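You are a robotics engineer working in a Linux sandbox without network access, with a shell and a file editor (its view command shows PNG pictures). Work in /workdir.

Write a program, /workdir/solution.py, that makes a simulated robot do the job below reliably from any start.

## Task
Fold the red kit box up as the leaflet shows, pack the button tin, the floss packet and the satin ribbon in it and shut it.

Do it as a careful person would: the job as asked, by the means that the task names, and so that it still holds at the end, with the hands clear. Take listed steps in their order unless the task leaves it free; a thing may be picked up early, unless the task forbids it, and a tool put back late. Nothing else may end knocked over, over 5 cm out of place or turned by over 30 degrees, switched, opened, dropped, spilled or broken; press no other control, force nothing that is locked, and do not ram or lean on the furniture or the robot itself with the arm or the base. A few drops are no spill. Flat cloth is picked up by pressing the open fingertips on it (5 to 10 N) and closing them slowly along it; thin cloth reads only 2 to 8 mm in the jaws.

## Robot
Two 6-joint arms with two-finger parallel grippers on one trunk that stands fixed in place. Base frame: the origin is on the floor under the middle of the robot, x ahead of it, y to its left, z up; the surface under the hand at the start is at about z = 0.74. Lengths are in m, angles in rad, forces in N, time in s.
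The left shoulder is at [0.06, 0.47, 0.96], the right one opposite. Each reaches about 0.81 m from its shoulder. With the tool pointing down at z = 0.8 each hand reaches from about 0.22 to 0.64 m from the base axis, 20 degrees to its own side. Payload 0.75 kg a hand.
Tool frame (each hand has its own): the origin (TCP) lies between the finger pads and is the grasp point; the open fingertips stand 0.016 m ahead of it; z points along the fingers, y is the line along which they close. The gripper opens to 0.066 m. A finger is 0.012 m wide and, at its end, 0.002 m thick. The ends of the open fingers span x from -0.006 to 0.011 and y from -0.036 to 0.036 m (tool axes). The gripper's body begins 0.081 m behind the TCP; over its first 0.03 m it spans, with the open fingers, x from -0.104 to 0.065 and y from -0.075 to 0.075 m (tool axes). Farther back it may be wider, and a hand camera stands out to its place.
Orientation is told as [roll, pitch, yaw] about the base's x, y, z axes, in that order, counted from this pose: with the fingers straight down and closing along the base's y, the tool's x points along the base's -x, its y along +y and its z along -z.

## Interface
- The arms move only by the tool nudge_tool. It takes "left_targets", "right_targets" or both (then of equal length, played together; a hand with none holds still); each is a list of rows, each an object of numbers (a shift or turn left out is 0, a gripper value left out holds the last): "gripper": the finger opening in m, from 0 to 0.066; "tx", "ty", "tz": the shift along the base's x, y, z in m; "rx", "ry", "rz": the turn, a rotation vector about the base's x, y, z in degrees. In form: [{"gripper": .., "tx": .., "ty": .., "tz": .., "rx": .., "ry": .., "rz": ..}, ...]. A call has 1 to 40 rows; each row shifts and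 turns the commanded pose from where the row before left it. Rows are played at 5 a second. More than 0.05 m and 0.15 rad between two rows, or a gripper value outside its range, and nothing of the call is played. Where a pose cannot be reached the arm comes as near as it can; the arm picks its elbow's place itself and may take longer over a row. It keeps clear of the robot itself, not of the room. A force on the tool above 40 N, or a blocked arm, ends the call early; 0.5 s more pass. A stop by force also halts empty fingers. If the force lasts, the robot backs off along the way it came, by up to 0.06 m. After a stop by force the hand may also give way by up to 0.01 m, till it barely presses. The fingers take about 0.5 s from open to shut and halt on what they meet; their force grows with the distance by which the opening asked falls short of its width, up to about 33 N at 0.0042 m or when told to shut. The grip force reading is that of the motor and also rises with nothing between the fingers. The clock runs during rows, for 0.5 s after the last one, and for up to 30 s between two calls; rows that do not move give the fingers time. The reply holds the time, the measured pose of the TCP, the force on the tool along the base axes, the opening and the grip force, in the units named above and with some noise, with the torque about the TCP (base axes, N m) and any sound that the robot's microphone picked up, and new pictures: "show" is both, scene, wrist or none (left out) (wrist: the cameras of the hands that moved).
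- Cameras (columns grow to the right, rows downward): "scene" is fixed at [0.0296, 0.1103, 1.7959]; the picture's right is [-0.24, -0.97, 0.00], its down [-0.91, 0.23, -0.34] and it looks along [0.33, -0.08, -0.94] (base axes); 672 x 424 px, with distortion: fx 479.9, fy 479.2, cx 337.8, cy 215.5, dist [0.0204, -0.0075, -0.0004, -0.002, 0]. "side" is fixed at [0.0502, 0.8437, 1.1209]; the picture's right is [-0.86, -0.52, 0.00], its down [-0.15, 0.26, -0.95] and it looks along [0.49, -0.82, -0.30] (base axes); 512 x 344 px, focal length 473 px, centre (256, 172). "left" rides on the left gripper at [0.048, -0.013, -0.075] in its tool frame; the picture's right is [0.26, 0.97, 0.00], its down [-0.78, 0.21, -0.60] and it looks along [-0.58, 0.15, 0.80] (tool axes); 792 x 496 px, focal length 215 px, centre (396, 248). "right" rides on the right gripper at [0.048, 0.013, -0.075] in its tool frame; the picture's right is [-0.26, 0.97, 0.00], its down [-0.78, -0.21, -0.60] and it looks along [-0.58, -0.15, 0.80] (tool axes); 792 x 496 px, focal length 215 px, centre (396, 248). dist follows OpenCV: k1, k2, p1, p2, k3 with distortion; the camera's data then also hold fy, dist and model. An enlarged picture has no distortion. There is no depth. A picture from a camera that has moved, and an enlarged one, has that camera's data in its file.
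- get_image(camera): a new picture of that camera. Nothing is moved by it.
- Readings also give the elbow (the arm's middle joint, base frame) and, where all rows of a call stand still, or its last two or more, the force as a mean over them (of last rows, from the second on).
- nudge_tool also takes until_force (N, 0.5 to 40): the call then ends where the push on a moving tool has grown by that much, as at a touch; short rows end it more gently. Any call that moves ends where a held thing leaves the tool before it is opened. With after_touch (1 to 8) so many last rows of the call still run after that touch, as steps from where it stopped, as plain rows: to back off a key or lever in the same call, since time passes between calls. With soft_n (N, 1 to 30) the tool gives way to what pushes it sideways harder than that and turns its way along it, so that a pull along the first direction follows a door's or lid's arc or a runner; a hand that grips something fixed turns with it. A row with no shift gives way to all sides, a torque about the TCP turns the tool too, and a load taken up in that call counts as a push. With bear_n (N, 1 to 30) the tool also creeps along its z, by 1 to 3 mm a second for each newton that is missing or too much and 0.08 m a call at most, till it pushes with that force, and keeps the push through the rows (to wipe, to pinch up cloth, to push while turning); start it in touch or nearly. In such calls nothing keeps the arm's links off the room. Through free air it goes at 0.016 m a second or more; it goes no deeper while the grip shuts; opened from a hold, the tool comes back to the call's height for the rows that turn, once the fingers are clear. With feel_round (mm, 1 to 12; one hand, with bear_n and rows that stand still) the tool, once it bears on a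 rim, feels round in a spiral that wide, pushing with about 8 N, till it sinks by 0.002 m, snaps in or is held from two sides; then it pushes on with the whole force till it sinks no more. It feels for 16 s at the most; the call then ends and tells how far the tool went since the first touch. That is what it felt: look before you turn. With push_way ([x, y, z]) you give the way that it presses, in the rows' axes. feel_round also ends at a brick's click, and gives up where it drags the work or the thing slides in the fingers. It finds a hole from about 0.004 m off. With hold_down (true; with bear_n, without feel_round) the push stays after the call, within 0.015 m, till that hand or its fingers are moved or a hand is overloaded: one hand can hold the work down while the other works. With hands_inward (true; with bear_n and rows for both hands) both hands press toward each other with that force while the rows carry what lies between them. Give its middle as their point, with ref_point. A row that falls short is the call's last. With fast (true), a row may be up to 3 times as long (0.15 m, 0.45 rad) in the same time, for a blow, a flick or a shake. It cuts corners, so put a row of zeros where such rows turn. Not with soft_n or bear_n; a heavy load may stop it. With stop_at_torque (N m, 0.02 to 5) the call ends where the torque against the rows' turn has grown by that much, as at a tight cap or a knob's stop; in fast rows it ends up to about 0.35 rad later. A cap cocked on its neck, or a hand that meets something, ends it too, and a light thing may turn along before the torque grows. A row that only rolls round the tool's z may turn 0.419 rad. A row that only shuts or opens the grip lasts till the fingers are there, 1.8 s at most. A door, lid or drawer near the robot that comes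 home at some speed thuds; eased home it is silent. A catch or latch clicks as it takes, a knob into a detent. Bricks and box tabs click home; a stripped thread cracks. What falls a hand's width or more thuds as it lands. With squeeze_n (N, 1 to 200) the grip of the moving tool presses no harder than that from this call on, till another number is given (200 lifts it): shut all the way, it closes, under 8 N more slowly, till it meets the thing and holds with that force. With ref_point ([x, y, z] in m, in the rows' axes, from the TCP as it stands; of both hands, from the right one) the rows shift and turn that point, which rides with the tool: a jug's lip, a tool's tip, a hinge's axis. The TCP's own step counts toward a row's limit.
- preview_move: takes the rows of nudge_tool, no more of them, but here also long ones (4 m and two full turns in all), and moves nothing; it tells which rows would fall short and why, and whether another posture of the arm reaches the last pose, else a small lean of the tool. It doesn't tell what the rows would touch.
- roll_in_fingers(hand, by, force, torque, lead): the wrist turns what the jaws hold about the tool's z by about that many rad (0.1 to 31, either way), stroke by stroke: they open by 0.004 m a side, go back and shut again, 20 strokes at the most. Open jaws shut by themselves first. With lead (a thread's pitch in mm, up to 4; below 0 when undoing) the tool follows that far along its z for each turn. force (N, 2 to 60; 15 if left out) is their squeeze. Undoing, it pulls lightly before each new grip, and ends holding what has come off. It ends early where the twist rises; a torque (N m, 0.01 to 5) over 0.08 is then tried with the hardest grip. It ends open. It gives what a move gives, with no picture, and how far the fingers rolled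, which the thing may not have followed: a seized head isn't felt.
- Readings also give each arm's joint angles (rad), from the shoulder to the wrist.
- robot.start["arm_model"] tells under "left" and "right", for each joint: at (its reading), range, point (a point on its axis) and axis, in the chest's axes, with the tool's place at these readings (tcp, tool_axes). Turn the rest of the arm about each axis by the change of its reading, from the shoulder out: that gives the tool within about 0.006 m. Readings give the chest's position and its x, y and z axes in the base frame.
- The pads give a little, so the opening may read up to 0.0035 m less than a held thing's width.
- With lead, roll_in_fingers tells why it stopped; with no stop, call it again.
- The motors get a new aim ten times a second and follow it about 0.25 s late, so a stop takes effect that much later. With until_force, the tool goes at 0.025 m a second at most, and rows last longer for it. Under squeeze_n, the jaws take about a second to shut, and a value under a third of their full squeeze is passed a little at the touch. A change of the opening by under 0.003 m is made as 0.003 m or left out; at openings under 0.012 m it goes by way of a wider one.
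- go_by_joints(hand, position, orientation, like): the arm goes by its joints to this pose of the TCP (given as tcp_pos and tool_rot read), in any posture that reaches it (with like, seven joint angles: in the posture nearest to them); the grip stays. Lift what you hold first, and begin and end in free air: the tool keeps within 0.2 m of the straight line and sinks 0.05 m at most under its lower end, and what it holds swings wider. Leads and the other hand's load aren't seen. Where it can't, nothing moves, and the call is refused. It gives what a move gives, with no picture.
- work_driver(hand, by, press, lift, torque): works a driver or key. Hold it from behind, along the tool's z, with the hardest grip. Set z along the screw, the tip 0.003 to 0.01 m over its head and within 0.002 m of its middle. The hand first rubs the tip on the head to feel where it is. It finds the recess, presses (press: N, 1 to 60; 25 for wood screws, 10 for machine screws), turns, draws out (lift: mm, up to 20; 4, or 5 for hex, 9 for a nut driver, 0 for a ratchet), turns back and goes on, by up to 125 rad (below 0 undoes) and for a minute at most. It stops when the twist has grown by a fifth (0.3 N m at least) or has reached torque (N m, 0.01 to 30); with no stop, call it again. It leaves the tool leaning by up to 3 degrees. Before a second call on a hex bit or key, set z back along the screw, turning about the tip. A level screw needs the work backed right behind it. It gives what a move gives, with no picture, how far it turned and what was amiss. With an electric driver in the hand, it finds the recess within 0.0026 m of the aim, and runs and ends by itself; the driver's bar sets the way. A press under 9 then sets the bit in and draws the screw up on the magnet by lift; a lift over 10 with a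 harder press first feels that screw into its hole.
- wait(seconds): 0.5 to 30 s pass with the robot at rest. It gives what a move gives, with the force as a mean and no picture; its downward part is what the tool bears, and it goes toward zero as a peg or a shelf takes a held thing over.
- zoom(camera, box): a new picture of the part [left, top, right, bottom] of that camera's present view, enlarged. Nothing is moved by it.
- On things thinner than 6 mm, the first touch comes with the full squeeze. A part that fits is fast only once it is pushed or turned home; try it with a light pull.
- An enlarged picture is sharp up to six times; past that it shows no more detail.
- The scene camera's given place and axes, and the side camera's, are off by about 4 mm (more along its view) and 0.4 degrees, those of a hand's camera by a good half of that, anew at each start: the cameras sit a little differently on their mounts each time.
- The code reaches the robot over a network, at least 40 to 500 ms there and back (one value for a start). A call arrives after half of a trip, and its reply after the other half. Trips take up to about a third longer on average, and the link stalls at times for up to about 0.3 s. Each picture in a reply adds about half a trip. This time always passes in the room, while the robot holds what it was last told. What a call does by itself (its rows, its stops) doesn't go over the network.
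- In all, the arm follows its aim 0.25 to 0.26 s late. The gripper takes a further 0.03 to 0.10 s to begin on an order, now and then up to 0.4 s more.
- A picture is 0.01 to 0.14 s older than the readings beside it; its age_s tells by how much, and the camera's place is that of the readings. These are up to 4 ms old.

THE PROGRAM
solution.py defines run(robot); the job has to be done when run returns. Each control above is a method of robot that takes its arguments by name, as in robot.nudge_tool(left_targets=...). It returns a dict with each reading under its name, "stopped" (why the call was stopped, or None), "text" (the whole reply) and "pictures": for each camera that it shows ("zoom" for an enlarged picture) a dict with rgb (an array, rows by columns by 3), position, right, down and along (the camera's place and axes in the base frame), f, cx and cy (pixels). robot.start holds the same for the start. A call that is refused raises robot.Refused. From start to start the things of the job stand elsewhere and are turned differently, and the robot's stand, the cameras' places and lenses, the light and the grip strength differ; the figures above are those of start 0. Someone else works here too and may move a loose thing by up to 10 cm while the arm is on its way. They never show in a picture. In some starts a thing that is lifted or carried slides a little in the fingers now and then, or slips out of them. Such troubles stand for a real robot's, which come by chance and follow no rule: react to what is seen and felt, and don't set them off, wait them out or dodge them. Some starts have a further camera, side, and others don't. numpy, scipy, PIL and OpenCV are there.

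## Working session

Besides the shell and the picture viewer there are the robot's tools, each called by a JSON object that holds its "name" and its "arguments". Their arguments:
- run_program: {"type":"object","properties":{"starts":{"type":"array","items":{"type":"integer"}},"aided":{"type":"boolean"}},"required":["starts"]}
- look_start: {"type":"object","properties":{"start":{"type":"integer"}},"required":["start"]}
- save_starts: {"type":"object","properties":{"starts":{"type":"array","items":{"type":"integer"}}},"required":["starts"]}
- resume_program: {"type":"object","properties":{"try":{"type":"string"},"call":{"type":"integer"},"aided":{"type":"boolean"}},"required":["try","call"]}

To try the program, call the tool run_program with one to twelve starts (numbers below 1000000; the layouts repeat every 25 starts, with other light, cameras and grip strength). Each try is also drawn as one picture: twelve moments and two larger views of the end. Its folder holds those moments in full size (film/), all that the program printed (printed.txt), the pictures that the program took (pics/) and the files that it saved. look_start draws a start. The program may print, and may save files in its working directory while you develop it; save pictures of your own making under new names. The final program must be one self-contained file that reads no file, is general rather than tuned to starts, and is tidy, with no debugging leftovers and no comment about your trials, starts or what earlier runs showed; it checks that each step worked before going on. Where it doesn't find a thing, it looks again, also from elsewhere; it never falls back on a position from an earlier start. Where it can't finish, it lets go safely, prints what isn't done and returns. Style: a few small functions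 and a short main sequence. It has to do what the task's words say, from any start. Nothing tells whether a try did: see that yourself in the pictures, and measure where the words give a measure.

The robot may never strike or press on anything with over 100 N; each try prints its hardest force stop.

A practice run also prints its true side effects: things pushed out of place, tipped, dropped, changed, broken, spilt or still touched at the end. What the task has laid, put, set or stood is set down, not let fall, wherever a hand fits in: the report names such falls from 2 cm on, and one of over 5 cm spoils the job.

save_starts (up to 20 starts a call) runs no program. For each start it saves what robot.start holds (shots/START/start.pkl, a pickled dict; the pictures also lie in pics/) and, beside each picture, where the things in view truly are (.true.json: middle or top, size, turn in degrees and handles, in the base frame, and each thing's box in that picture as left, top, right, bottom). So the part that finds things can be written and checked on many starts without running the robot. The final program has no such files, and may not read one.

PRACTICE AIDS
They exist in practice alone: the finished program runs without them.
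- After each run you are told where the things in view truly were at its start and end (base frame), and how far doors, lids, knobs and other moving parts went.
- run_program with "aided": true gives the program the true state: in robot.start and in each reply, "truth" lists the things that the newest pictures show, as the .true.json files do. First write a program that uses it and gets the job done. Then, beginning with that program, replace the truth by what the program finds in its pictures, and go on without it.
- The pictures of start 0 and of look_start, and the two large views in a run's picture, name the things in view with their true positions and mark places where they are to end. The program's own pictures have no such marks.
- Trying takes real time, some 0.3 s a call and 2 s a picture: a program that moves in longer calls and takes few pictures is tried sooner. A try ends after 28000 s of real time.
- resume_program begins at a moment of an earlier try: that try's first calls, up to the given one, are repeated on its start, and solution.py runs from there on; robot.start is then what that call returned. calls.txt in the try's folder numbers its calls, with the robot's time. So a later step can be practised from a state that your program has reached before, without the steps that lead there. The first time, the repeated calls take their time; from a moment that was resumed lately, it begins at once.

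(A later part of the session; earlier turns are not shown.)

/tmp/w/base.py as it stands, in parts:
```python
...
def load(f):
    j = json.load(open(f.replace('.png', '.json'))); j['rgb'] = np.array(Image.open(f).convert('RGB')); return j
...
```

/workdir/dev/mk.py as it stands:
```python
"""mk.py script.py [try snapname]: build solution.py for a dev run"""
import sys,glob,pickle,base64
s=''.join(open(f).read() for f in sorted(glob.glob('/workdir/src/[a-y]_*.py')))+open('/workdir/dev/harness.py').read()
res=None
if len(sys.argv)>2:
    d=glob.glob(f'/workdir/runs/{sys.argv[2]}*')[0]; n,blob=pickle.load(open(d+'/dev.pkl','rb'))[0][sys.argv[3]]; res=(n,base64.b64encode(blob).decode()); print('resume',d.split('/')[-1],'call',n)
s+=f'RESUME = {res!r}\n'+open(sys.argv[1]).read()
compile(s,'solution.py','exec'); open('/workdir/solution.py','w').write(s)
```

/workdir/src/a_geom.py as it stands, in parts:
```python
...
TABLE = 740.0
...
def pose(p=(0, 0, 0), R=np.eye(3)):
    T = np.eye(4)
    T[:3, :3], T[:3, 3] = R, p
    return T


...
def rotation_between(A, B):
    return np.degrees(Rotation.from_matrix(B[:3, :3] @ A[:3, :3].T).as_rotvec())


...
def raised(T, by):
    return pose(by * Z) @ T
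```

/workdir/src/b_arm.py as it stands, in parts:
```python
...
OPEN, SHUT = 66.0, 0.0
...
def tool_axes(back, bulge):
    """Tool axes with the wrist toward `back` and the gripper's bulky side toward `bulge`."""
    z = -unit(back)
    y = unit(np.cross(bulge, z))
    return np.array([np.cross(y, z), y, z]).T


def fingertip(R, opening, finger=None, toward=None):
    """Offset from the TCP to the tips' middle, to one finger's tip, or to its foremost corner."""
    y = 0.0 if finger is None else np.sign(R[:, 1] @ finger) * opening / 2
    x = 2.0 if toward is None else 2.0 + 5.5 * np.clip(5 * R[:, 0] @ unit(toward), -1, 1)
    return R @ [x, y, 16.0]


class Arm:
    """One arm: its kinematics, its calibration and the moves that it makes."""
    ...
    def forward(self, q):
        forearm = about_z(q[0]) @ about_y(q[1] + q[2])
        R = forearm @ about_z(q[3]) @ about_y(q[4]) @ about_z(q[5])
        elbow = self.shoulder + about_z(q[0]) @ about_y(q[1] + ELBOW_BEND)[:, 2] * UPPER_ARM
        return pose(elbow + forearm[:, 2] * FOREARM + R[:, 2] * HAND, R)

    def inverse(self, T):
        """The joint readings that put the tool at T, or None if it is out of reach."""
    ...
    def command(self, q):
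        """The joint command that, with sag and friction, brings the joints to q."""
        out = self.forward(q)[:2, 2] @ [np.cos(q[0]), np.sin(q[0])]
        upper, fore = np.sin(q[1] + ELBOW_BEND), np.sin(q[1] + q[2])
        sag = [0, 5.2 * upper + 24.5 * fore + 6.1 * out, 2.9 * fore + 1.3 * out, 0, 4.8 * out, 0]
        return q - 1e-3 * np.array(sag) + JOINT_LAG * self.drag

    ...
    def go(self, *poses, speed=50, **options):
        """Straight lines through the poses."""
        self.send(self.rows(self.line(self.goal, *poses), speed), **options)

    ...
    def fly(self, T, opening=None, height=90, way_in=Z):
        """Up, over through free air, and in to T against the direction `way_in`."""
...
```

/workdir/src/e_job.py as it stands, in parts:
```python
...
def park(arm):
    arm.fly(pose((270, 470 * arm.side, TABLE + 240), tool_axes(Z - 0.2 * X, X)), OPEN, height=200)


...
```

{"name": "run_program", "arguments": {"starts": [0,6,7], "aided": true}}

```text
start 0: the program ran to its end; ended at 238 s after 122 calls; force stops 5, the hardest at 49 N; side effects: none; picture: runs/015_start0/film.png
truly, at the start (base frame, m): red kit box middle [0.405, 0.036, 0.741], turned 175.0 degrees; button tin middle [0.358, 0.318, 0.749], turned 24.0 degrees; red kit box inside top [0.405, 0.035, 0.742], turned 175.0 degrees; floss packet middle [0.544, 0.387, 0.749], turned -134.0 degrees; satin ribbon middle [0.414, -0.467, 0.749], turned -1.0 degrees; red kit box inner wall middle [0.42, 0.202, 0.741], turned to -0.0 degrees (shut 90.0, open 0.0); red kit box wall top middle [0.417, 0.174, 0.741], turned to -0.0 degrees (shut 90.0, open 0.0); red kit box front wall middle [0.415, 0.146, 0.741], turned to -0.0 degrees (shut 90.0, open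 0.0); red kit box left front ear middle [0.521, 0.138, 0.741], turned to -0.0 degrees (shut 90.0, open 0.0); red kit box right back ear middle [0.289, -0.064, 0.741], turned to 0.0 degrees (shut 90.0, open 0.0); red kit box back wall middle [0.396, -0.074, 0.741], turned to -0.0 degrees (shut 90.0, open 0.0); red kit box right lid wing middle [0.288, -0.176, 0.741], turned to 0.0 degrees (shut 90.0, open 0.0); red kit box lid middle [0.386, -0.181, 0.741], turned to 0.0 degrees (shut 90.0, open 0.0); red kit box right front ear middle [0.309, 0.156, 0.741], turned to -0.0 degrees (shut 90.0, open 0.0); red kit box right side middle [0.299, 0.045, 0.741], turned to -0.0 degrees (shut 90.0, open 0.0); red kit box left lid wing middle [0.484, -0.193, 0.741], turned to 0.0 degrees (shut 90.0, open 0.0)
truly, at the end (base frame, m): red kit box middle [0.447, -0.046, 0.741], turned -166.0 degrees; button tin middle [0.358, 0.318, 0.749], turned 24.0 degrees; red kit box inside top [0.448, -0.047, 0.742], turned -166.0 degrees; floss packet middle [0.544, 0.387, 0.749], turned -134.0 degrees; satin ribbon middle [0.414, -0.467, 0.749], turned -1.0 degrees; red kit box right front ear middle [0.317, 0.037, 0.741], turned to 0.4 degrees (shut 90.0, open 0.0); red kit box back wall middle [0.474, -0.153, 0.741], turned to -0.0 degrees (shut 90.0, open 0.0); red kit box left side middle [0.551, -0.02, 0.741], turned to 0.0 degrees (shut 90.0, open 0.0); red kit box right side middle [0.343, -0.072, 0.741], turned to 0.2 degrees (shut 90.0, open 0.0); red kit box wall top middle [0.414, 0.089, 0.741], turned to -0.0 degrees (shut 90.0, open 0.0); red kit box front wall middle [0.421, 0.062, 0.741], turned to 0.0 degrees (shut 90.0, open 0.0); red kit box inner wall middle [0.407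, 0.116, 0.741], turned to 0.0 degrees (shut 90.0, open 0.0); red kit box left back ear middle [0.577, -0.127, 0.741], turned to 0.7 degrees (shut 90.0, open 0.0); red kit box right back ear middle [0.37, -0.178, 0.742], turned to 1.0 degrees (shut 90.0, open 0.0); red kit box left front ear middle [0.524, 0.088, 0.741], turned to 0.3 degrees (shut 90.0, open 0.0); red kit box lid middle [0.5, -0.257, 0.741], turned to -0.0 degrees (shut 90.0, open 0.0)
truly, parts that move: red kit box inner wall turns from 90 (shut) to 0 (open) degrees: -0 at the start, -0 to -0 on the way, 0 at the end; red kit box wall top turns from 90 (shut) to 0 (open) degrees: -0 at the start, -0 to -0 on the way, -0 at the end; red kit box front wall turns from 90 (shut) to 0 (open) degrees: -0 at the start, -0.1 to 0.3 on the way, 0 at the end; red kit box left front ear turns from 90 (shut) to 0 (open) degrees: -0 at the start, -0 to 11.2 on the way, 0.3 at the end; red kit box right back ear turns from 90 (shut) to 0 (open) degrees: 0 at the start, 0 to 2.2 on the way, 1 at the end; red kit box back wall turns from 90 (shut) to 0 (open) degrees: -0 at the start, -0 to 2.3 on the way, -0 at the end; red kit box right lid wing turns from 90 (shut) to 0 (open) degrees: 0 at the start, 0 to 0.2 on the way, 0.2 at the end; red kit box lid turns from 90 (shut) to 0 (open) degrees: 0 at the start, -0.1 to 0 on the way, -0 at the end
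fter the stop); the commanded pose is now the measured one
  #104 !! stopped in row 7 (left hand): the force on the tool passed its limit at 49 N (the readings are from after the stop); the commanded pose is now the measured one 
(40, 16) the left arm was stopped: stopped in row 7 (left hand): the force on the tool passed its limit at 49 N (the readings are from after the stop); the commanded pose is now the measured one
near 55 0 10 [  5.4 -31.1   1.2]F[ 2.4 11.4] [ -0.8 -20.    7.1]F[-3.1 -6.2] => 0 0 moved [-11.2 -34. ]
near 47 0 10 [  4.8 -34.1   0.4]F[ 2.9 11.9] [ -0.7 -19.    4.5]F[-3.9 -7. ] => 0 0 moved [-13.1 -36.8]
  #121 !! stopped in row 8 (left hand): the force on the tool passed its limit at 46 N (the readings are from after the stop); the commanded pose is now the measured one 
(47, 10) the left arm was stopped: stopped in row 8 (left hand): the force on the tool passed its limit at 46 N (the readings are from after the stop); the commanded pose is now the measured one

start 6: the program ran to its end; ended at 129 s after 60 calls; force stops 0; side effects: kit box is still touched; picture: runs/015_start6/film.png
truly, at the start (base frame, m): red kit box middle [0.443, -0.066, 0.741], turned 5.0 degrees; button tin middle [0.654, 0.322, 0.749], turned 73.0 degrees; red kit box inside top [0.443, -0.065, 0.742], turned 5.0 degrees; floss packet middle [0.349, 0.343, 0.749], turned 29.0 degrees; satin ribbon middle [0.47, -0.402, 0.749], turned 156.0 degrees; red kit box lid middle [0.424, 0.151, 0.741], turned to 0.0 degrees (shut 90.0, open 0.0); red kit box left front ear middle [0.346, -0.186, 0.741], turned to -0.0 degrees (shut 90.0, open 0.0); red kit box left lid wing middle [0.326, 0.146, 0.741], turned to 0.0 degrees (shut 90.0, open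 0.0); red kit box front wall middle [0.452, -0.177, 0.741], turned to -0.0 degrees (shut 90.0, open 0.0); red kit box lid flap middle [0.415, 0.253, 0.741], turned to 0.0 degrees (shut 90.0, open 0.0); red kit box wall top middle [0.454, -0.205, 0.741], turned to -0.0 degrees (shut 90.0, open 0.0); red kit box inner wall middle [0.457, -0.233, 0.741], turned to -0.0 degrees (shut 90.0, open 0.0); red kit box left side middle [0.336, -0.075, 0.741], turned to -0.0 degrees (shut 90.0, open 0.0); red kit box back wall middle [0.433, 0.044, 0.741], turned to -0.0 degrees (shut 90.0, open 0.0); red kit box right lid wing middle [0.522, 0.163, 0.741], turned to 0.0 degrees (shut 90.0, open 0.0); red kit box left back ear middle [0.327, 0.034, 0.741], turned to 0.0 degrees (shut 90.0, open 0.0)
truly, at the end (base frame, m): red kit box middle [0.44, 0.005, 0.741], turned 2.0 degrees; button tin middle [0.654, 0.322, 0.749], turned 73.0 degrees; red kit box inside top [0.44, 0.007, 0.742], turned 2.0 degrees; floss packet middle [0.337, 0.353, 0.749], turned 42.0 degrees; satin ribbon middle [0.47, -0.402, 0.749], turned 156.0 degrees; red kit box right front ear middle [0.551, -0.102, 0.741], turned to -0.0 degrees (shut 90.0, open 0.0); red kit box back wall middle [0.436, 0.116, 0.741], turned to 0.0 degrees (shut 90.0, open 0.0); red kit box right back ear middle [0.543, 0.119, 0.741], turned to 0.1 degrees (shut 90.0, open 0.0); red kit box right side middle [0.547, 0.009, 0.741], turned to 0.0 degrees (shut 90.0, open 0.0); red kit box wall top middle [0.445, -0.134, 0.741], turned to 0.0 degrees (shut 90.0, open 0.0); red kit box front wall middle [0.444, -0.105, 0.741], turned to 0.0 degrees (shut 90.0, open 0.0); red kit box inner wall middle [0.446, -0.162, 0.741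], turned to 0.0 degrees (shut 90.0, open 0.0); red kit box left back ear middle [0.329, 0.112, 0.741], turned to 0.0 degrees (shut 90.0, open 0.0); red kit box lid middle [0.432, 0.223, 0.741], turned to -0.0 degrees (shut 90.0, open 0.0); red kit box left side middle [0.333, 0.002, 0.741], turned to 0.0 degrees (shut 90.0, open 0.0); red kit box right lid wing middle [0.53, 0.23, 0.741], turned to 0.1 degrees (shut 90.0, open 0.0)
truly, parts that move: red kit box lid turns from 90 (shut) to 0 (open) degrees: 0 at the start, 0 to 0 on the way, -0 at the end; red kit box left front ear turns from 90 (shut) to 0 (open) degrees: -0 at the start, -0 to -0 on the way, 0 at the end; red kit box left lid wing turns from 90 (shut) to 0 (open) degrees: 0 at the start, 0 to 0.1 on the way, 0.1 at the end; red kit box front wall turns from 90 (shut) to 0 (open) degrees: -0 at the start, -0 to 0.1 on the way, 0 at the end; red kit box lid flap turns from 90 (shut) to 0 (open) degrees: 0 at the start, 0 to 0.1 on the way, 0.1 at the end; red kit box wall top turns from 90 (shut) to 0 (open) degrees: -0 at the start, -0 to -0 on the way, 0 at the end; red kit box inner wall turns from 90 (shut) to 0 (open) degrees: -0 at the start, -0 to -0 on the way, 0 at the end; red kit box left side turns from 90 (shut) to 0 (open) degrees: -0 at the start, -0 to -0 on the way, 0 at the end
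hand can't reach {T[:3, 3].round()}")
<run_path>.Trouble: the right hand can't reach [ 554. -109.  759.]

During handling of the above exception, another exception occurred:

Traceback (most recent call last):
  File "solution.py", line 744, in run
    script(job)
    ~~~~~~^^^^^
  File "solution.py", line 810, in script
    except Trouble as e: print(a, e); job.front.go(raised(job.front.goal, 30))
                                      ~~~~~~~~~~~~^^^^^^^^^^^^^^^^^^^^^^^^^^^^
  File "solution.py", line 193, in go
    self.send(self.rows(self.line(self.goal, *poses), speed), **options)
                        ~~~~~~~~~^^^^^^^^^^^^^^^^^^^
  File "solution.py", line 157, in line
    path += [self.solve(blend(A, B, (k + 1) / steps)) for k in range(steps)]
             ~~~~~~~~~~^^^^^^^^^^^^^^^^^^^^^^^^^^^^^^
  File "solution.py", line 134, in solve
    raise Trouble(f"the {self.name} hand can't reach {T[:3, 3].round()}")
<run_path>.Trouble: the right hand can't reach [ 555. -130.  792.]

start 7: the program ran to its end; ended at 278 s after 120 calls; force stops 4, the hardest at 46 N; side effects: none; picture: runs/015_start7/film.png
truly, at the start (base frame, m): red kit box middle [0.459, 0.079, 0.741], turned -176.0 degrees; button tin middle [0.623, 0.314, 0.749], turned -178.0 degrees; red kit box inside top [0.459, 0.078, 0.742], turned -176.0 degrees; floss packet middle [0.489, 0.352, 0.749], turned -9.0 degrees; satin ribbon middle [0.565, -0.452, 0.749], turned 145.0 degrees; red kit box right back ear middle [0.361, -0.038, 0.741], turned to 0.0 degrees (shut 90.0, open 0.0); red kit box right lid wing middle [0.378, -0.149, 0.741], turned to 0.0 degrees (shut 90.0, open 0.0); red kit box right front ear middle [0.344, 0.182, 0.741], turned to -0.0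 degrees (shut 90.0, open 0.0); red kit box back wall middle [0.467, -0.031, 0.741], turned to -0.0 degrees (shut 90.0, open 0.0); red kit box lid middle [0.475, -0.138, 0.741], turned to 0.0 degrees (shut 90.0, open 0.0); red kit box wall top middle [0.448, 0.218, 0.741], turned to -0.0 degrees (shut 90.0, open 0.0); red kit box front wall middle [0.45, 0.19, 0.741], turned to -0.0 degrees (shut 90.0, open 0.0); red kit box inner wall middle [0.446, 0.246, 0.741], turned to -0.0 degrees (shut 90.0, open 0.0); red kit box right side middle [0.352, 0.071, 0.741], turned to -0.0 degrees (shut 90.0, open 0.0); red kit box lid flap middle [0.483, -0.24, 0.741], turned to 0.0 degrees (shut 90.0, open 0.0); red kit box left lid wing middle [0.573, -0.134, 0.741], turned to 0.0 degrees (shut 90.0, open 0.0)
truly, at the end (base frame, m): red kit box middle [0.454, -0.074, 0.741], turned -156.0 degrees; button tin middle [0.623, 0.314, 0.749], turned -178.0 degrees; red kit box inside top [0.454, -0.075, 0.742], turned -156.0 degrees; floss packet middle [0.489, 0.352, 0.749], turned -9.0 degrees; satin ribbon middle [0.565, -0.452, 0.749], turned 145.0 degrees; red kit box right side middle [0.356, -0.118, 0.741], turned to 0.0 degrees (shut 90.0, open 0.0); red kit box right front ear middle [0.311, -0.017, 0.741], turned to 0.2 degrees (shut 90.0, open 0.0); red kit box front wall middle [0.408, 0.027, 0.741], turned to -0.0 degrees (shut 90.0, open 0.0); red kit box inner wall middle [0.385, 0.078, 0.741], turned to 0.0 degrees (shut 90.0, open 0.0); red kit box wall top middle [0.397, 0.053, 0.741], turned to 0.0 degrees (shut 90.0, open 0.0); red kit box back wall middle [0.499, -0.175, 0.741], turned to 0.0 degrees (shut 90.0, open 0.0); red kit box left side middle [0.551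, -0.03, 0.741], turned to 0.0 degrees (shut 90.0, open 0.0); red kit box right back ear middle [0.402, -0.218, 0.741], turned to 0.1 degrees (shut 90.0, open 0.0); red kit box left front ear middle [0.505, 0.071, 0.741], turned to 0.0 degrees (shut 90.0, open 0.0); red kit box left back ear middle [0.596, -0.131, 0.741], turned to 0.1 degrees (shut 90.0, open 0.0); red kit box lid middle [0.543, -0.273, 0.741], turned to 0.0 degrees (shut 90.0, open 0.0)
truly, parts that move: red kit box right back ear turns from 90 (shut) to 0 (open) degrees: 0 at the start, 0 to 0.1 on the way, 0.1 at the end; red kit box right lid wing turns from 90 (shut) to 0 (open) degrees: 0 at the start, 0 to 0.1 on the way, 0.1 at the end; red kit box right front ear turns from 90 (shut) to 0 (open) degrees: -0 at the start, -0 to 0.2 on the way, 0.2 at the end; red kit box back wall turns from 90 (shut) to 0 (open) degrees: -0 at the start, -0 to 0.1 on the way, 0 at the end; red kit box lid turns from 90 (shut) to 0 (open) degrees: 0 at the start, -0.1 to 0 on the way, 0 at the end; red kit box wall top turns from 90 (shut) to 0 (open) degrees: -0 at the start, -0 to -0 on the way, 0 at the end; red kit box front wall turns from 90 (shut) to 0 (open) degrees: -0 at the start, -0 to 0.1 on the way, -0 at the end; red kit box inner wall turns from 90 (shut) to 0 (open) degrees: -0 at the start, -0 to -0 on the way, 0 at the end
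orce on the tool passed its limit at 46 N (the readings are from after the stop); the commanded pose is now the measured one 
(47, 16) the left arm was stopped: stopped in row 7 (left hand): the force on the tool passed its limit at 46 N (the readings are from after the stop); the commanded pose is now the measured one
  #99 !! stopped in row 7 (left hand): the force on the tool passed its limit at 46 N (the readings are from after the stop); the commanded pose is now the measured one 
(40, 16) the left arm was stopped: stopped in row 7 (left hand): the force on the tool passed its limit at 46 N (the readings are from after the stop); the commanded pose is now the measured one
near 55 0 10 [  4.3 -31.7   1.9]F[ 2.3 11.2] [ -1.1 -17.3   6.7]F[-2.9 -6.9] => 0 0 moved [ -2.6 -33.4]
near 47 0 10 [  3.1 -35.1   0.9]F[ 4.7 12.6] [ -2.8 -19.4   4.5]F[-3.8 -6. ] => 0 0 moved [-12.1 -38.8]
near 47 10 None [  0.3 -34.1   1.2]F[5.5 8.7] [ -3.  -19.9   8. ]F[-5.7 -6.3] => 0 0 moved [-10.9 -36.6]
```

```bash
cd /workdir && cat > dev/p.sh <<'E'
#!/bin/bash
# p.sh NNN [width]: printed output of a run
for d in /workdir/runs/$1_*; do echo "== $(basename $d)"; grep -v '^ *$' $d/printed.txt | grep -v '^    \|^  File\|was stopped\|were stopped' | sed 's/(the readings are.*//' | cut -c1-${2:-230}; done
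E
chmod +x dev/p.sh; dev/p.sh 015; sed -i "s/    print('\\\\n' \* 1500)/    print('\\\\n' * 3000)/" dev/harness.py; tail -3 dev/harness.py
```

```text
== 015_start0
cal (401.2,38.1,-4.6) 
  #26 TRUE (405.0,35.9,-4.9)  
== snap cal at call 26
slide 12 None (401.2,38.1,-4.6)  -> 400 30 F [-12.3  12.3  24.3] [ -8.6 -15.9  33. ] | [-6.5 10.9 19.9] [-16.4 -10.1  27.8] err [11.1  4.7 11.3] [-6.8 13.3 12.3] 71.5
  #32 TRUE (405.1,35.9,-3.0)  
slide 0 6 (405.1,35.9,-3.0)  -> 460 0 F [-7.   6.6  8.4] [-1.4 -2.5  9. ] | [-8.4  6.7  7.7] [-7.8 -2.1  8.8] err [ 4.2 -2.3 -0.2] [-1.7  6.5  1.4] 84.5
  off [ 2.8  0.4 -9. ] [ 0.6 -1.8 -4.4]
  #39 TRUE (451.3,6.0,-0.1)  
slide 10 None (451.3,6.0,-0.1)  -> 420 -10 F [-7.9  9.5 15.9] [-4.7 -5.1 18. ] | [ 7.2 -1.4  3.8] [6.1 4.8 3.7] err [11.2  1.1 10.5] [ 8.5  5.8 11.1] 94.7
  #45 TRUE (429.5,-9.0,-0.2)  
== snap slid at call 45
far 55 16 None [ 18.1 -14.3   3.2]F[ 9.2 13.9] [12.1 -9.6  8.7]F[-4.1 -5.3] => 8 0 moved [4.7 9.2]
far 55 10 None [  9.1 -17.9   2. ]F[12.2 14.2] [  7.1 -16.6   8.8]F[-5.8 -5.2] => 8 0 moved [-0.2  1.1]
far 47 16 None [ 13.8 -22.    2.8]F[14.8 19.4] [  7.5 -17.2  11.2]F[-8.6 -6.1] => 11 -1 moved [0.8 0.2]
far 40 16 None [ 22.8 -20.4   2.8]F[14.4 20.2] [ 10.  -11.9   6.7]F[-4.7 -5.8] => 0 0 moved [ 6.6 -4.4]
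far 55 0 10 [ 19.1 -21.5   1.6]F[ 6.2 11.3] [  6.3 -15.1   4.3]F[-4.2 -6.2] => 0 0 moved [ 17.8 -22. ]
far 47 0 10 [ 15.2 -21.5   1.5]F[ 8.4 12.5] [  1.8 -17.4   2.1]F[-4.3 -5.9] => 0 0 moved [ 18.9 -22.5]
far 47 10 None [ 13.6 -16.3   1.2]F[8.4 8.4] [  1.  -14.9   6.2]F[-5.  -5.7] => 0 0 moved [ 14.3 -16.2]
  #95 !! stopped in row 7 (left hand): the force on the tool passed its limit at 47 N 
  #98 !! stopped in row 7 (left hand): the force on the tool passed its limit at 42 N 
  #101 !! stopped in row 7 (left hand): the force on the tool passed its limit at 47 N 
  #104 !! stopped in row 7 (left hand): the force on the tool passed its limit at 49 N 
near 55 0 10 [  5.4 -31.1   1.2]F[ 2.4 11.4] [ -0.8 -20.    7.1]F[-3.1 -6.2] => 0 0 moved [-11.2 -34. ]
near 47 0 10 [  4.8 -34.1   0.4]F[ 2.9 11.9] [ -0.7 -19.    4.5]F[-3.9 -7. ] => 0 0 moved [-13.1 -36.8]
  #121 !! stopped in row 8 (left hand): the force on the tool passed its limit at 46 N 
== 015_start6
cal (444.9,-68.2,4.5) 
  #26 TRUE (442.9,-66.1,4.9)  
== snap cal at call 26
slide 0 8 (444.9,-68.2,4.5)  -> 400 -30 F [-6.9  4.7 10.9] [-4.8 -4.9  9.9] | [ 6.2  4.4 10.5] [ 5.9  6.6 10. ] err [23.7 -9.3  1.4] [12.8 -9.1  0.8] 73.9
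  off [ -1.6   0.7 -17.2] [  1.1   2.6 -17.5]
  #33 TRUE (420.1,-35.6,2.9)  
slide 8 None (420.1,-35.6,2.9)  -> 460 0 F [-14.   12.4  20.7] [-11.8 -13.7  25.4] | [-7.6  8.5 10.1] [-10.6  -1.2  13. ] err [ 9.9 -5.5  8.5] [ -2.  -13.8   7.8] 84.6
  #39 TRUE (464.4,-9.1,0.7)  
slide 10 None (464.4,-9.1,0.7)  -> 420 10 F [-12.7  12.   18. ] [-11.2  -8.2  22.2] | [ 7.4 -2.4  2.7] [7.2 3.3 3.7] err [14.1 -4.4 11. ] [10.7 -3.3 11.3] 94.7
  #45 TRUE (432.5,8.6,-0.2)  
== snap slid at call 45
far 55 16 None [27.8 -4.4  2.5]F[10.4 13. ] [11.1 -2.6  3.4]F[ 0.3 -5.6] => 1 0 moved [20.8 -3.6]
far 55 10 None [18.7 -1.   2.5]F[11.9 12.8] [  1.9 -12.    4. ]F[-3.2 -6.3] => 0 0 moved [-8.6  4. ]
(47, 16) the right hand can't reach [ 554. -109.  759.]
Traceback (most recent call last):
<run_path>.Trouble: the right hand can't reach [ 554. -109.  759.]
During handling of the above exception, another exception occurred:
Traceback (most recent call last):
<run_path>.Trouble: the right hand can't reach [ 555. -130.  792.]
== 015_start7
cal (456.9,75.2,3.1) 
  #26 TRUE (458.9,79.4,4.4)  
== snap cal at call 26
slide 0 8 (456.9,75.2,3.1)  -> 400 30 F [-5.9  6.5 11.3] [-5.7 -3.8 10.5] | [ 5.6  4.2 10.3] [8.1 5.  9.1] err [22.5  7.3  1.2] [14.9 10.7  1.5] 87.0
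  off [ -2.4   0.6 -17.4] [ -2.4   3.  -21.1]
  #33 TRUE (414.0,35.4,-0.3)  
slide 8 None (414.0,35.4,-0.3)  -> 460 0 F [-11.   10.3  18.5] [-10.7 -10.4  21.9] | [-9.6  7.9 10.8] [-8.1 -1.7 10.6] err [ 5.2 -2.7  9.2] [ 0.4 10.4  9.6] 99.9
  #39 TRUE (452.5,11.4,1.0)  
slide 10 None (452.5,11.4,1.0)  -> 420 -10 F [-10.1   9.2  17.6] [-12.   -9.6  22.6] | [ 7.7 -2.8  2.9] [6.5 4.  4.2] err [14.7  3.3 11.3] [10.3  2.9 12.3] 112.2
  #45 TRUE (429.0,-8.1,0.5)  
== snap slid at call 45
far 55 16 None [25.  -1.3  0.4]F[15.2 17.1] [10.9 -1.3  1.2]F[ 0.  -6.4] => 1 0 moved [18.5 -1. ]
far 55 10 None [ 17.2 -11.9   1.5]F[5.5 6.4] [  3.9 -14.1   3.8]F[-3.2 -6.2] => 0 0 moved [-8.9  4.4]
far 47 16 None [ 22.2 -14.6   1.2]F[5.5 9.6] [  2.3 -16.8   5.4]F[-4.5 -5.7] => 0 0 moved [-7.4  3.5]
(40, 16) the left hand can't reach [536. 134. 785.]
far 55 0 10 [ 21.5 -16.4   1.9]F[4.8 9.7] [12.2 -7.   1.4]F[-2.7 -5.1] => 0 0 moved [-7.3  3.2]
far 47 0 10 [24.8 -9.5  0.7]F[ 9.2 12. ] [10.  -8.   1.6]F[-1.9 -6. ] => 0 0 moved [14.  -8.7]
far 47 10 None [ 18.7 -13.2   1.3]F[5.9 7. ] [  2.9 -16.3   5.7]F[-3.9 -6.4] => 0 0 moved [-8.3  3.5]
  #90 !! stopped in row 7 (left hand): the force on the tool passed its limit at 43 N 
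  #93 !! stopped in row 9 (left hand): the force on the tool passed its limit at 42 N 
  #96 !! stopped in row 7 (left hand): the force on the tool passed its limit at 46 N 
  #99 !! stopped in row 7 (left hand): the force on the tool passed its limit at 46 N 
near 55 0 10 [  4.3 -31.7   1.9]F[ 2.3 11.2] [ -1.1 -17.3   6.7]F[-2.9 -6.9] => 0 0 moved [ -2.6 -33.4]
near 47 0 10 [  3.1 -35.1   0.9]F[ 4.7 12.6] [ -2.8 -19.4   4.5]F[-3.8 -6. ] => 0 0 moved [-12.1 -38.8]
near 47 10 None [  0.3 -34.1   1.2]F[5.5 8.7] [ -3.  -19.9   8. ]F[-5.7 -6.3] => 0 0 moved [-10.9 -36.6]
    except Exception: print(traceback.format_exc())
    pickle.dump((robot.snaps, robot.looks, robot.calls), open('dev.pkl', 'wb'))
    print('\n' * 3000)
```

```bash
cd /workdir && cat > dev/s5.py <<'E'
look = truth_look
def script(job):
    VERB[0] = 0; D = []
    for arm, p, back in [(job.arms[0], (480, 270), (0, 0.3, 1)), (job.arms[1], (330, -350), (0, -0.8, 1)), (job.arms[1], (530, -330), (-0.4, 0, 1))]:
        R = tool_axes(back, X if back[1] else -Y); T = pose(np.r_[p, TABLE] - fingertip(R, SHUT, toward=-Z), R)
        arm.fly(raised(T, 15), SHUT)
        seq = [(0,0,4),(0,0,0),(0,0,-3),(0,0,-6),(0,0,-9),(0,0,-12),(-5,0,-12),(-10,0,-12),(-10,0,-16),(-10,5,-16),(-10,-5,-16),(-15,0,-20),(-25,0,-20),(-35,0,-20),(-45,0,-20),(-45,10,-16),(-45,20,-16),(-45,30,-16),(-35,30,-12),(-25,30,-8),(-15,30,-6),(-5,30,-6),(5,30,-6),(5,20,-8),(5,10,-8),(5,0,-8),(5,-10,-8),(5,-20,-8),(5,-20,10)]
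        for d in seq:
            try: arm.go(pose(d) @ T, speed=30)
            except Trouble as e: print(e); break
            r = job.robot.last; qc = arm.inverse(arm.aim) + arm.zero
            D.append((arm.name, d, arm.zero, qc, arm.joints, arm.drag, r[arm.name + '_wrist_force'], r[arm.name + '_wrist_torque'], T))
        park(arm)
    pickle.dump(D, open('stiff.pkl', 'wb'))
E
python3 dev/mk.py dev/s5.py 015_start0 cal
```

```text
resume 015_start0 call 26
```

{"name": "resume_program", "arguments": {"try": "015_start0", "call": 26, "aided": true}}

```text
start 0: the program ran to its end; ended at 147 s after 51 calls; force stops 2, the hardest at 42 N; side effects: none; picture: runs/016_start0/film.png
truly, at the start (base frame, m): red kit box middle [0.405, 0.036, 0.741], turned 175.0 degrees; button tin middle [0.358, 0.318, 0.749], turned 24.0 degrees; red kit box inside top [0.405, 0.035, 0.742], turned 175.0 degrees; floss packet middle [0.544, 0.387, 0.749], turned -134.0 degrees; satin ribbon middle [0.414, -0.467, 0.749], turned -1.0 degrees; red kit box inner wall middle [0.42, 0.202, 0.741], turned to -0.0 degrees (shut 90.0, open 0.0); red kit box wall top middle [0.417, 0.174, 0.741], turned to -0.0 degrees (shut 90.0, open 0.0); red kit box front wall middle [0.415, 0.146, 0.741], turned to -0.0 degrees (shut 90.0, open 0.0); red kit box left front ear middle [0.521, 0.138, 0.741], turned to -0.0 degrees (shut 90.0, open 0.0); red kit box right back ear middle [0.289, -0.064, 0.741], turned to 0.0 degrees (shut 90.0, open 0.0); red kit box back wall middle [0.396, -0.074, 0.741], turned to -0.0 degrees (shut 90.0, open 0.0); red kit box right lid wing middle [0.288, -0.176, 0.741], turned to 0.0 degrees (shut 90.0, open 0.0); red kit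 box lid middle [0.386, -0.181, 0.741], turned to 0.0 degrees (shut 90.0, open 0.0); red kit box right front ear middle [0.309, 0.156, 0.741], turned to -0.0 degrees (shut 90.0, open 0.0); red kit box right side middle [0.299, 0.045, 0.741], turned to -0.0 degrees (shut 90.0, open 0.0); red kit box left lid wing middle [0.484, -0.193, 0.741], turned to 0.0 degrees (shut 90.0, open 0.0)
truly, at the end (base frame, m): red kit box middle [0.405, 0.036, 0.741], turned 175.0 degrees; button tin middle [0.358, 0.318, 0.749], turned 24.0 degrees; red kit box inside top [0.405, 0.035, 0.742], turned 175.0 degrees; floss packet middle [0.544, 0.387, 0.749], turned -134.0 degrees; satin ribbon middle [0.414, -0.467, 0.749], turned -1.0 degrees; red kit box lid flap middle [0.377, -0.283, 0.741], turned to 0.0 degrees (shut 90.0, open 0.0); red kit box right lid wing middle [0.288, -0.176, 0.741], turned to 0.0 degrees (shut 90.0, open 0.0); red kit box inner wall middle [0.42, 0.202, 0.741], turned to -0.0 degrees (shut 90.0, open 0.0); red kit box lid middle [0.386, -0.181, 0.741], turned to 0.0 degrees (shut 90.0, open 0.0); red kit box right front ear middle [0.309, 0.156, 0.741], turned to -0.0 degrees (shut 90.0, open 0.0); red kit box wall top middle [0.417, 0.174, 0.741], turned to -0.0 degrees (shut 90.0, open 0.0); red kit box left lid wing middle [0.484, -0.193, 0.741], turned to 0.0 degrees (shut 90.0, open 0.0); red kit box front wall middle [0.415, 0.146, 0.741], turned to -0.0 degrees (shut 90.0, open 0.0)
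truly, parts that move: red kit box inner wall turns from 90 (shut) to 0 (open) degrees: -0 at the start, -0 to -0 on the way, -0 at the end; red kit box wall top turns from 90 (shut) to 0 (open) degrees: -0 at the start, -0 to -0 on the way, -0 at the end; red kit box front wall turns from 90 (shut) to 0 (open) degrees: -0 at the start, -0 to -0 on the way, -0 at the end; red kit box left front ear turns from 90 (shut) to 0 (open) degrees: -0 at the start, -0 to -0 on the way, -0 at the end; red kit box right back ear turns from 90 (shut) to 0 (open) degrees: 0 at the start, 0 to 0 on the way, 0 at the end; red kit box back wall turns from 90 (shut) to 0 (open) degrees: -0 at the start, -0 to -0 on the way, -0 at the end; red kit box right lid wing turns from 90 (shut) to 0 (open) degrees: 0 at the start, 0 to 0 on the way, 0 at the end; red kit box lid turns from 90 (shut) to 0 (open) degrees: 0 at the start, 0 to 0 on the way, 0 at the end
```

```bash
cd /workdir && cat > /tmp/w/stiff2.py <<'E'
import sys,glob,pickle
for f in sorted(glob.glob('/workdir/src/[a-y]_*.py')): exec(compile(open(f).read(),f,'exec'))
np.set_printoptions(precision=1, suppress=True, linewidth=200)
class R: start=pickle.load(open(f'/workdir/shots/0/start.pkl','rb'))
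def jac(arm,q):
    T=arm.forward(q); J=[]
    for i in range(6):
        d=np.zeros(6); d[i]=1e-5; T2=arm.forward(q+d)
        J.append(np.r_[(T2[:3,3]-T[:3,3])/1000,np.radians(rotation_between(T,T2))]/1e-5)
    return np.array(J).T
for name,d,zero,qc,q,drag,F,M,T in pickle.load(open('runs/016_start0/stiff.pkl','rb')):
    arm=Arm(R,name); arm.drag=np.zeros(6); sag=q-arm.command(q)
    W=arm.forward(q+zero); tip=lambda W: W[:3,3]+fingertip(W[:3,:3],0,toward=-Z)
    print(name[0],d,'tip',tip(W)-tip(T),'dq',1000*(qc+sag-q),'F',np.array(F),np.array(M)*10,'tau',-jac(arm,q).T@np.r_[F,M])
E
python3 /tmp/w/stiff2.py
```

```text
l (0, 0, 4) tip [-1.  -1.5  3. ] dq [ -3.1   5.8  12.9  -3.9 -11.6   1.8] F [-1.8  0.3  2.5] [0.4 0.7 0.1] tau [ 0.2  0.7 -0.2  0.1 -0.4  0. ]
l (0, 0, 0) tip [-1.  -1.5 -0.1] dq [ -3.1   8.1  11.7  -4.8 -12.6   4.1] F [-2.4  0.3  4.9] [0.6 1.4 0. ] tau [ 0.4  1.7  0.   0.1 -0.6  0. ]
l (0, 0, -3) tip [-1.  -1.7 -0. ] dq [ -3.1  15.2  10.5  -5.8 -18.5   2. ] F [-3.8  1.6 10.2] [ 1.   1.9 -0.2] tau [ 0.1  3.7  0.5  0.2 -0.9  0. ]
l (0, 0, -6) tip [-0.6 -1.3  0.1] dq [ -5.1  22.3   9.1  -5.8 -24.4   3. ] F [-11.    4.7  15.6] [0.3 1.1 0.4] tau [ 0.1  4.8 -1.2  0.1 -2.2  0.1]
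l (0, 0, -9) tip [-1.  -1.8 -0.7] dq [ -5.1  27.4   7.4  -4.8 -30.2   3. ] F [-13.3   7.1  22.8] [0.4 0.7 0.6] tau [-0.4  7.6 -0.7  0.  -2.6  0.1]
l (0, 0, -12) tip [-1.5 -1.7 -1.2] dq [ -6.1  32.6   6.5  -4.8 -40.    4.1] F [-19.2   9.2  26.9] [0.5 0.3 0.8] tau [-0.2  8.2 -2.3 -0.1 -3.8  0.1]
l (-5, 0, -12) tip [-1.5 -1.7 -0.6] dq [ -9.6   9.2  17.6   0.1 -27.1  -0.4] F [-1.4  1.9 13. ] [ 0.4  5.1 -1. ] tau [-0.4  5.2  1.8  0.3 -0.7  0.1]
l (-10, 0, -12) tip [-1.4 -1.6 -0.1] dq [-13.2   5.9  26.2   3.9 -18.    1.3] F [ 3.2 -0.1  9.5] [ 0.1  2.8 -0.3] tau [-0.6  4.8  3.2  0.4  0.4  0.1]
l (-10, 0, -16) tip [-2.2 -1.8 -1. ] dq [-12.2  37.1  19.3   1.4 -20.8   5.1] F [-8.3  5.7 24.7] [-0.4  3.3 -1.1] tau [-0.7  9.3  1.6  0.3 -1.8 -0. ]
l (-10, 5, -16) tip [-1.8 -2.  -0.4] dq [  9.7  28.4  25.4   6.4 -16.2   9.3] F [ 0.1 -1.1 18.9] [-0.6  4.4 -0.2] tau [ 0.5  8.5  4.3  1.  -0.3  0.1]
l (-10, -5, -16) tip [-1.2 -1.5 -0.7] dq [-23.1  38.2   7.4  -4.  -29.7   0.9] F [-15.2  10.5  29.3] [ 1.   2.9 -1.2] tau [-1.3  9.8 -0.5 -0.3 -3.1 -0. ]
l (-15, 0, -20) tip [-1.3 -1.4 -0.2] dq [-10.3  33.4  35.    1.9 -29.4  12.2] F [ 0.1  2.7 24.1] [ 0.   5.6 -1.3] tau [-1.  10.6  4.9  0.6 -0.3  0.1]
l (-25, 0, -20) tip [-3.  -1.5  0.3] dq [-21.5  19.3  38.9   8.5   4.1   5.9] F [12.7 -2.2  9.6] [-0.3  1.6  0. ] tau [-1.6  6.9  7.4  0.7  2.5  0.1]
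l (-35, 0, -20) tip [-9.3  0.1  0. ] dq [-27.5  17.3  43.7   9.2   8.9   5.1] F [14.6 -2.7 10.4] [-0.6  1.5  0.2] tau [-1.8  7.7  8.4  0.8  2.9  0.1]
l (-45, 0, -20) tip [-17.9   1.8  -0.3] dq [-32.9  17.8  43.5   9.8  10.1   2.8] F [15.1 -1.3 10. ] [-0.4  1.8  0.4] tau [-2.4  7.4  8.3  0.7  2.9  0.1]
l (-45, 10, -16) tip [-25.3   4.5  -0.3] dq [-0.3  9.4 41.4 14.6  8.7 -2.3] F [10.7 -4.3  7.4] [-1.2 -2.2  1. ] tau [-0.4  5.9  6.8  0.9  2.3  0. ]
l (-45, 20, -16) tip [-29.4   8.7  -0. ] dq [16.7 12.3 38.  11.5  7.1 10. ] F [ 9.6 -7.7  6.7] [-0.7 -1.5  1.4] tau [1.1 5.5 6.5 1.2 1.9 0.1]
l (-45, 30, -16) tip [-32.4  13.    0.4] dq [30.  13.8 36.4 20.1  4.5  5. ] F [  8.1 -10.5   8.1] [-1.  -0.8  1.6] tau [2.5 5.8 6.5 1.6 1.5 0.1]
l (-35, 30, -12) tip [-31.5  14.3   0.1] dq [ 29.9  25.7  10.5  24.7 -14.6   0.2] F [-8.7 -3.3 17.3] [-1.9  0.6  0.6] tau [ 2.8  6.   0.7  1.1 -1.9  0.1]
l (-25, 30, -8) tip [-31.5  14.3  -0.5] dq [ 36.4  24.4  -2.5  16.9 -28.   -4.8] F [-16.6  -0.2  20.3] [-1.1 -0.5  0.3] tau [ 3.1  5.6 -2.2  0.7 -3.3  0. ]
l (-15, 30, -6) tip [-28.8  14.7  -0.6] dq [ 39.6  23.4 -11.    9.7 -45.2  -3. ] F [-23.1   1.5  19.5] [-0.4 -2.3  0.4] tau [ 3.6  4.1 -5.   0.4 -4.5 -0. ]
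l (-5, 30, -6) tip [-17.5  16.   -1.1] dq [ 36.6  21.4  -8.9   6.2 -42.9  -3.4] F [-23.5   2.5  21.9] [-0.1  0.6 -1.1] tau [ 3.3  4.9 -4.8  0.3 -4.9 -0.1]
l (5, 30, -6) tip [-3.4 17.1 -0.3] dq [ 32.3  19.1   0.1   4.  -41.1   0.4] F [-20.6   2.3  18.6] [-0.4  0.5 -1.5] tau [ 2.9  4.3 -4.1  0.3 -4.3 -0.1]
l (5, 20, -8) tip [-1.2 16.4 -0.1] dq [ -1.6  26.7  -5.6   4.5 -47.5 -11.6] F [-24.1   8.1  24.1] [ 0.1  1.1 -0.2] tau [ 0.9  5.8 -4.9 -0.2 -4.9  0. ]
l (5, 10, -8) tip [ 1.4 15.5 -1. ] dq [-20.2  26.9  -9.1  -0.5 -45.1  -9.5] F [-24.4  11.3  27.5] [ 0.1  1.7 -0.9] tau [-0.3  7.1 -4.6 -0.5 -5.  -0. ]
r (0, 0, 4) tip [3.6 0.5 4. ] dq [ -8.6   8.4   3.    4.8  -2.7 -18.7] F [-1.7  0.6  4.4] [0.7 0.9 0.2] tau [-0.4  0.7 -0.5  0.  -0.8 -0. ]
r (0, 0, 0) tip [3.4 0.5 1.8] dq [ -7.6  14.9   0.3   7.   -5.4 -22.5] F [-4.7 -1.3 10. ] [-0.6  0.3 -0.1] tau [-0.2  1.6 -1.4  0.3 -1.3 -0. ]
r (0, 0, -3) tip [3.5 0.4 1.6] dq [ -1.6  21.6  -1.8   7.9 -15.8 -20.8] F [-6.2 -2.3 20.3] [-0.5  0.9 -0.8] tau [ 0.   4.  -1.4  0.1 -2.5 -0.1]
r (0, 0, -6) tip [3.4 0.8 1.6] dq [  1.4  29.3  -4.   10.8 -25.1 -21. ] F [-8.6 -6.3 29.4] [-0.2  1.4 -0.2] tau [ 0.8  5.9 -1.8  0.4 -3.3 -0.1]
r (0, 0, -9) tip [3.3 0.4 1.2] dq [  5.4  38.1  -6.3  17.7 -31.2 -26.2] F [-10.6  -6.5  34.8] [-0.3  2.1 -0.2] tau [ 0.6  6.8 -2.4  0.4 -4.  -0.1]
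r (0, 0, 4) tip [0.5 0.6 3.4] dq [  7.5   7.7  11.2 -22.4  -5.8  25.4] F [ 1.3 -0.1  3.3] [-0.5  0.6  0.4] tau [0.2 1.8 1.3 0.2 0.3 0.1]
r (0, 0, 0) tip [0.3 0.1 1.3] dq [  7.5  12.8   9.3 -22.1 -11.5  22.6] F [-1.8 -1.1  7.9] [-0.8  1.6 -0.2] tau [ 0.3  3.2  1.   0.1 -0.1  0. ]
r (0, 0, -3) tip [ 0.5 -0.2  1.4] dq [  7.5  20.5   7.6 -23.8 -17.9  23.8] F [-5.5 -1.6 11.5] [-1.   1.7 -0.2] tau [-0.   4.2  0.5  0.1 -0.5  0. ]
r (0, 0, -6) tip [0.8 0.7 1.6] dq [  5.5  28.2   5.7 -25.7 -22.2  28.2] F [-12.6  -4.7  20.3] [-1.   2.  -0.2] tau [ 0.4  6.9 -0.4  0.1 -1.4  0. ]
r (0, 0, -9) tip [1.3 0.1 0.8] dq [  7.5  34.    3.5 -32.8 -24.5  33.7] F [-15.4  -4.3  25.1] [-1.9  3.4 -0.7] tau [-0.1  8.6 -0.4  0.  -1.7  0. ]
r (0, 0, -12) tip [1.3 0.1 0.8] dq [  7.5  41.8   1.1 -40.2 -30.7  41.5] F [-20.1  -6.2  29.4] [-2.5  3.9 -1.3] tau [ 0.2  9.6 -1.4 -0.  -2.4 -0. ]
r (-5, 0, -12) tip [ 1.4 -0.2  1.8] dq [ 11.6  18.6  11.3 -20.3  -9.4  28. ] F [-1.1 -0.3 11.4] [-1.6  1.6 -0.6] tau [0.  5.1 2.3 0.2 0.3 0. ]
r (-10, 0, -12) tip [ 0.9 -0.4  1.5] dq [ 15.7  10.2  22.3 -20.5  -2.9  29.6] F [5.9 0.5 6.8] [-0.6  0.1  0.2] tau [0.6 4.4 4.2 0.4 1.2 0. ]
r (-10, 0, -16) tip [1.2 0.2 1.3] dq [ 13.7  42.9  14.6 -10.5  -2.1  20.2] F [-7.2 -3.9 24.3] [-1.7  1.2 -0.6] tau [ 0.9 10.   2.9  0.3 -0.2  0. ]
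r (-10, 5, -16) tip [1.4 0.  1.4] dq [ 23.3  44.2   2.4 -13.1  -5.9  27.8] F [-13.8  -8.2  26.3] [-0.8 -0.8  0.8] tau [ 1.8  9.6  0.5  0.4 -1.4  0.1]
r (-10, -5, -16) tip [ 1.4 -0.1  2. ] dq [ -4.9  27.1  24.3 -34.5  -5.8  36. ] F [-2.6  2.  16. ] [-0.7  0.7 -1.3] tau [-1.2  7.3  3.4 -0.   0.8 -0.1]
r (-15, 0, -20) tip [ 0.7 -0.5  0.7] dq [18.  42.9 21.9 -2.6  2.5 10.4] F [-2.1 -1.8 25.4] [-1.7  0.2 -0.8] tau [ 0.6 11.7  5.6  0.4  0.8 -0. ]
r (-25, 0, -20) tip [-3.4 -0.5  1.6] dq [ 24.9  19.5  36.6 -17.9   7.5  28.2] F [12.5  0.8  6.7] [-0.6 -1.4  0.1] tau [1.4 5.8 6.9 0.6 2.  0. ]
```

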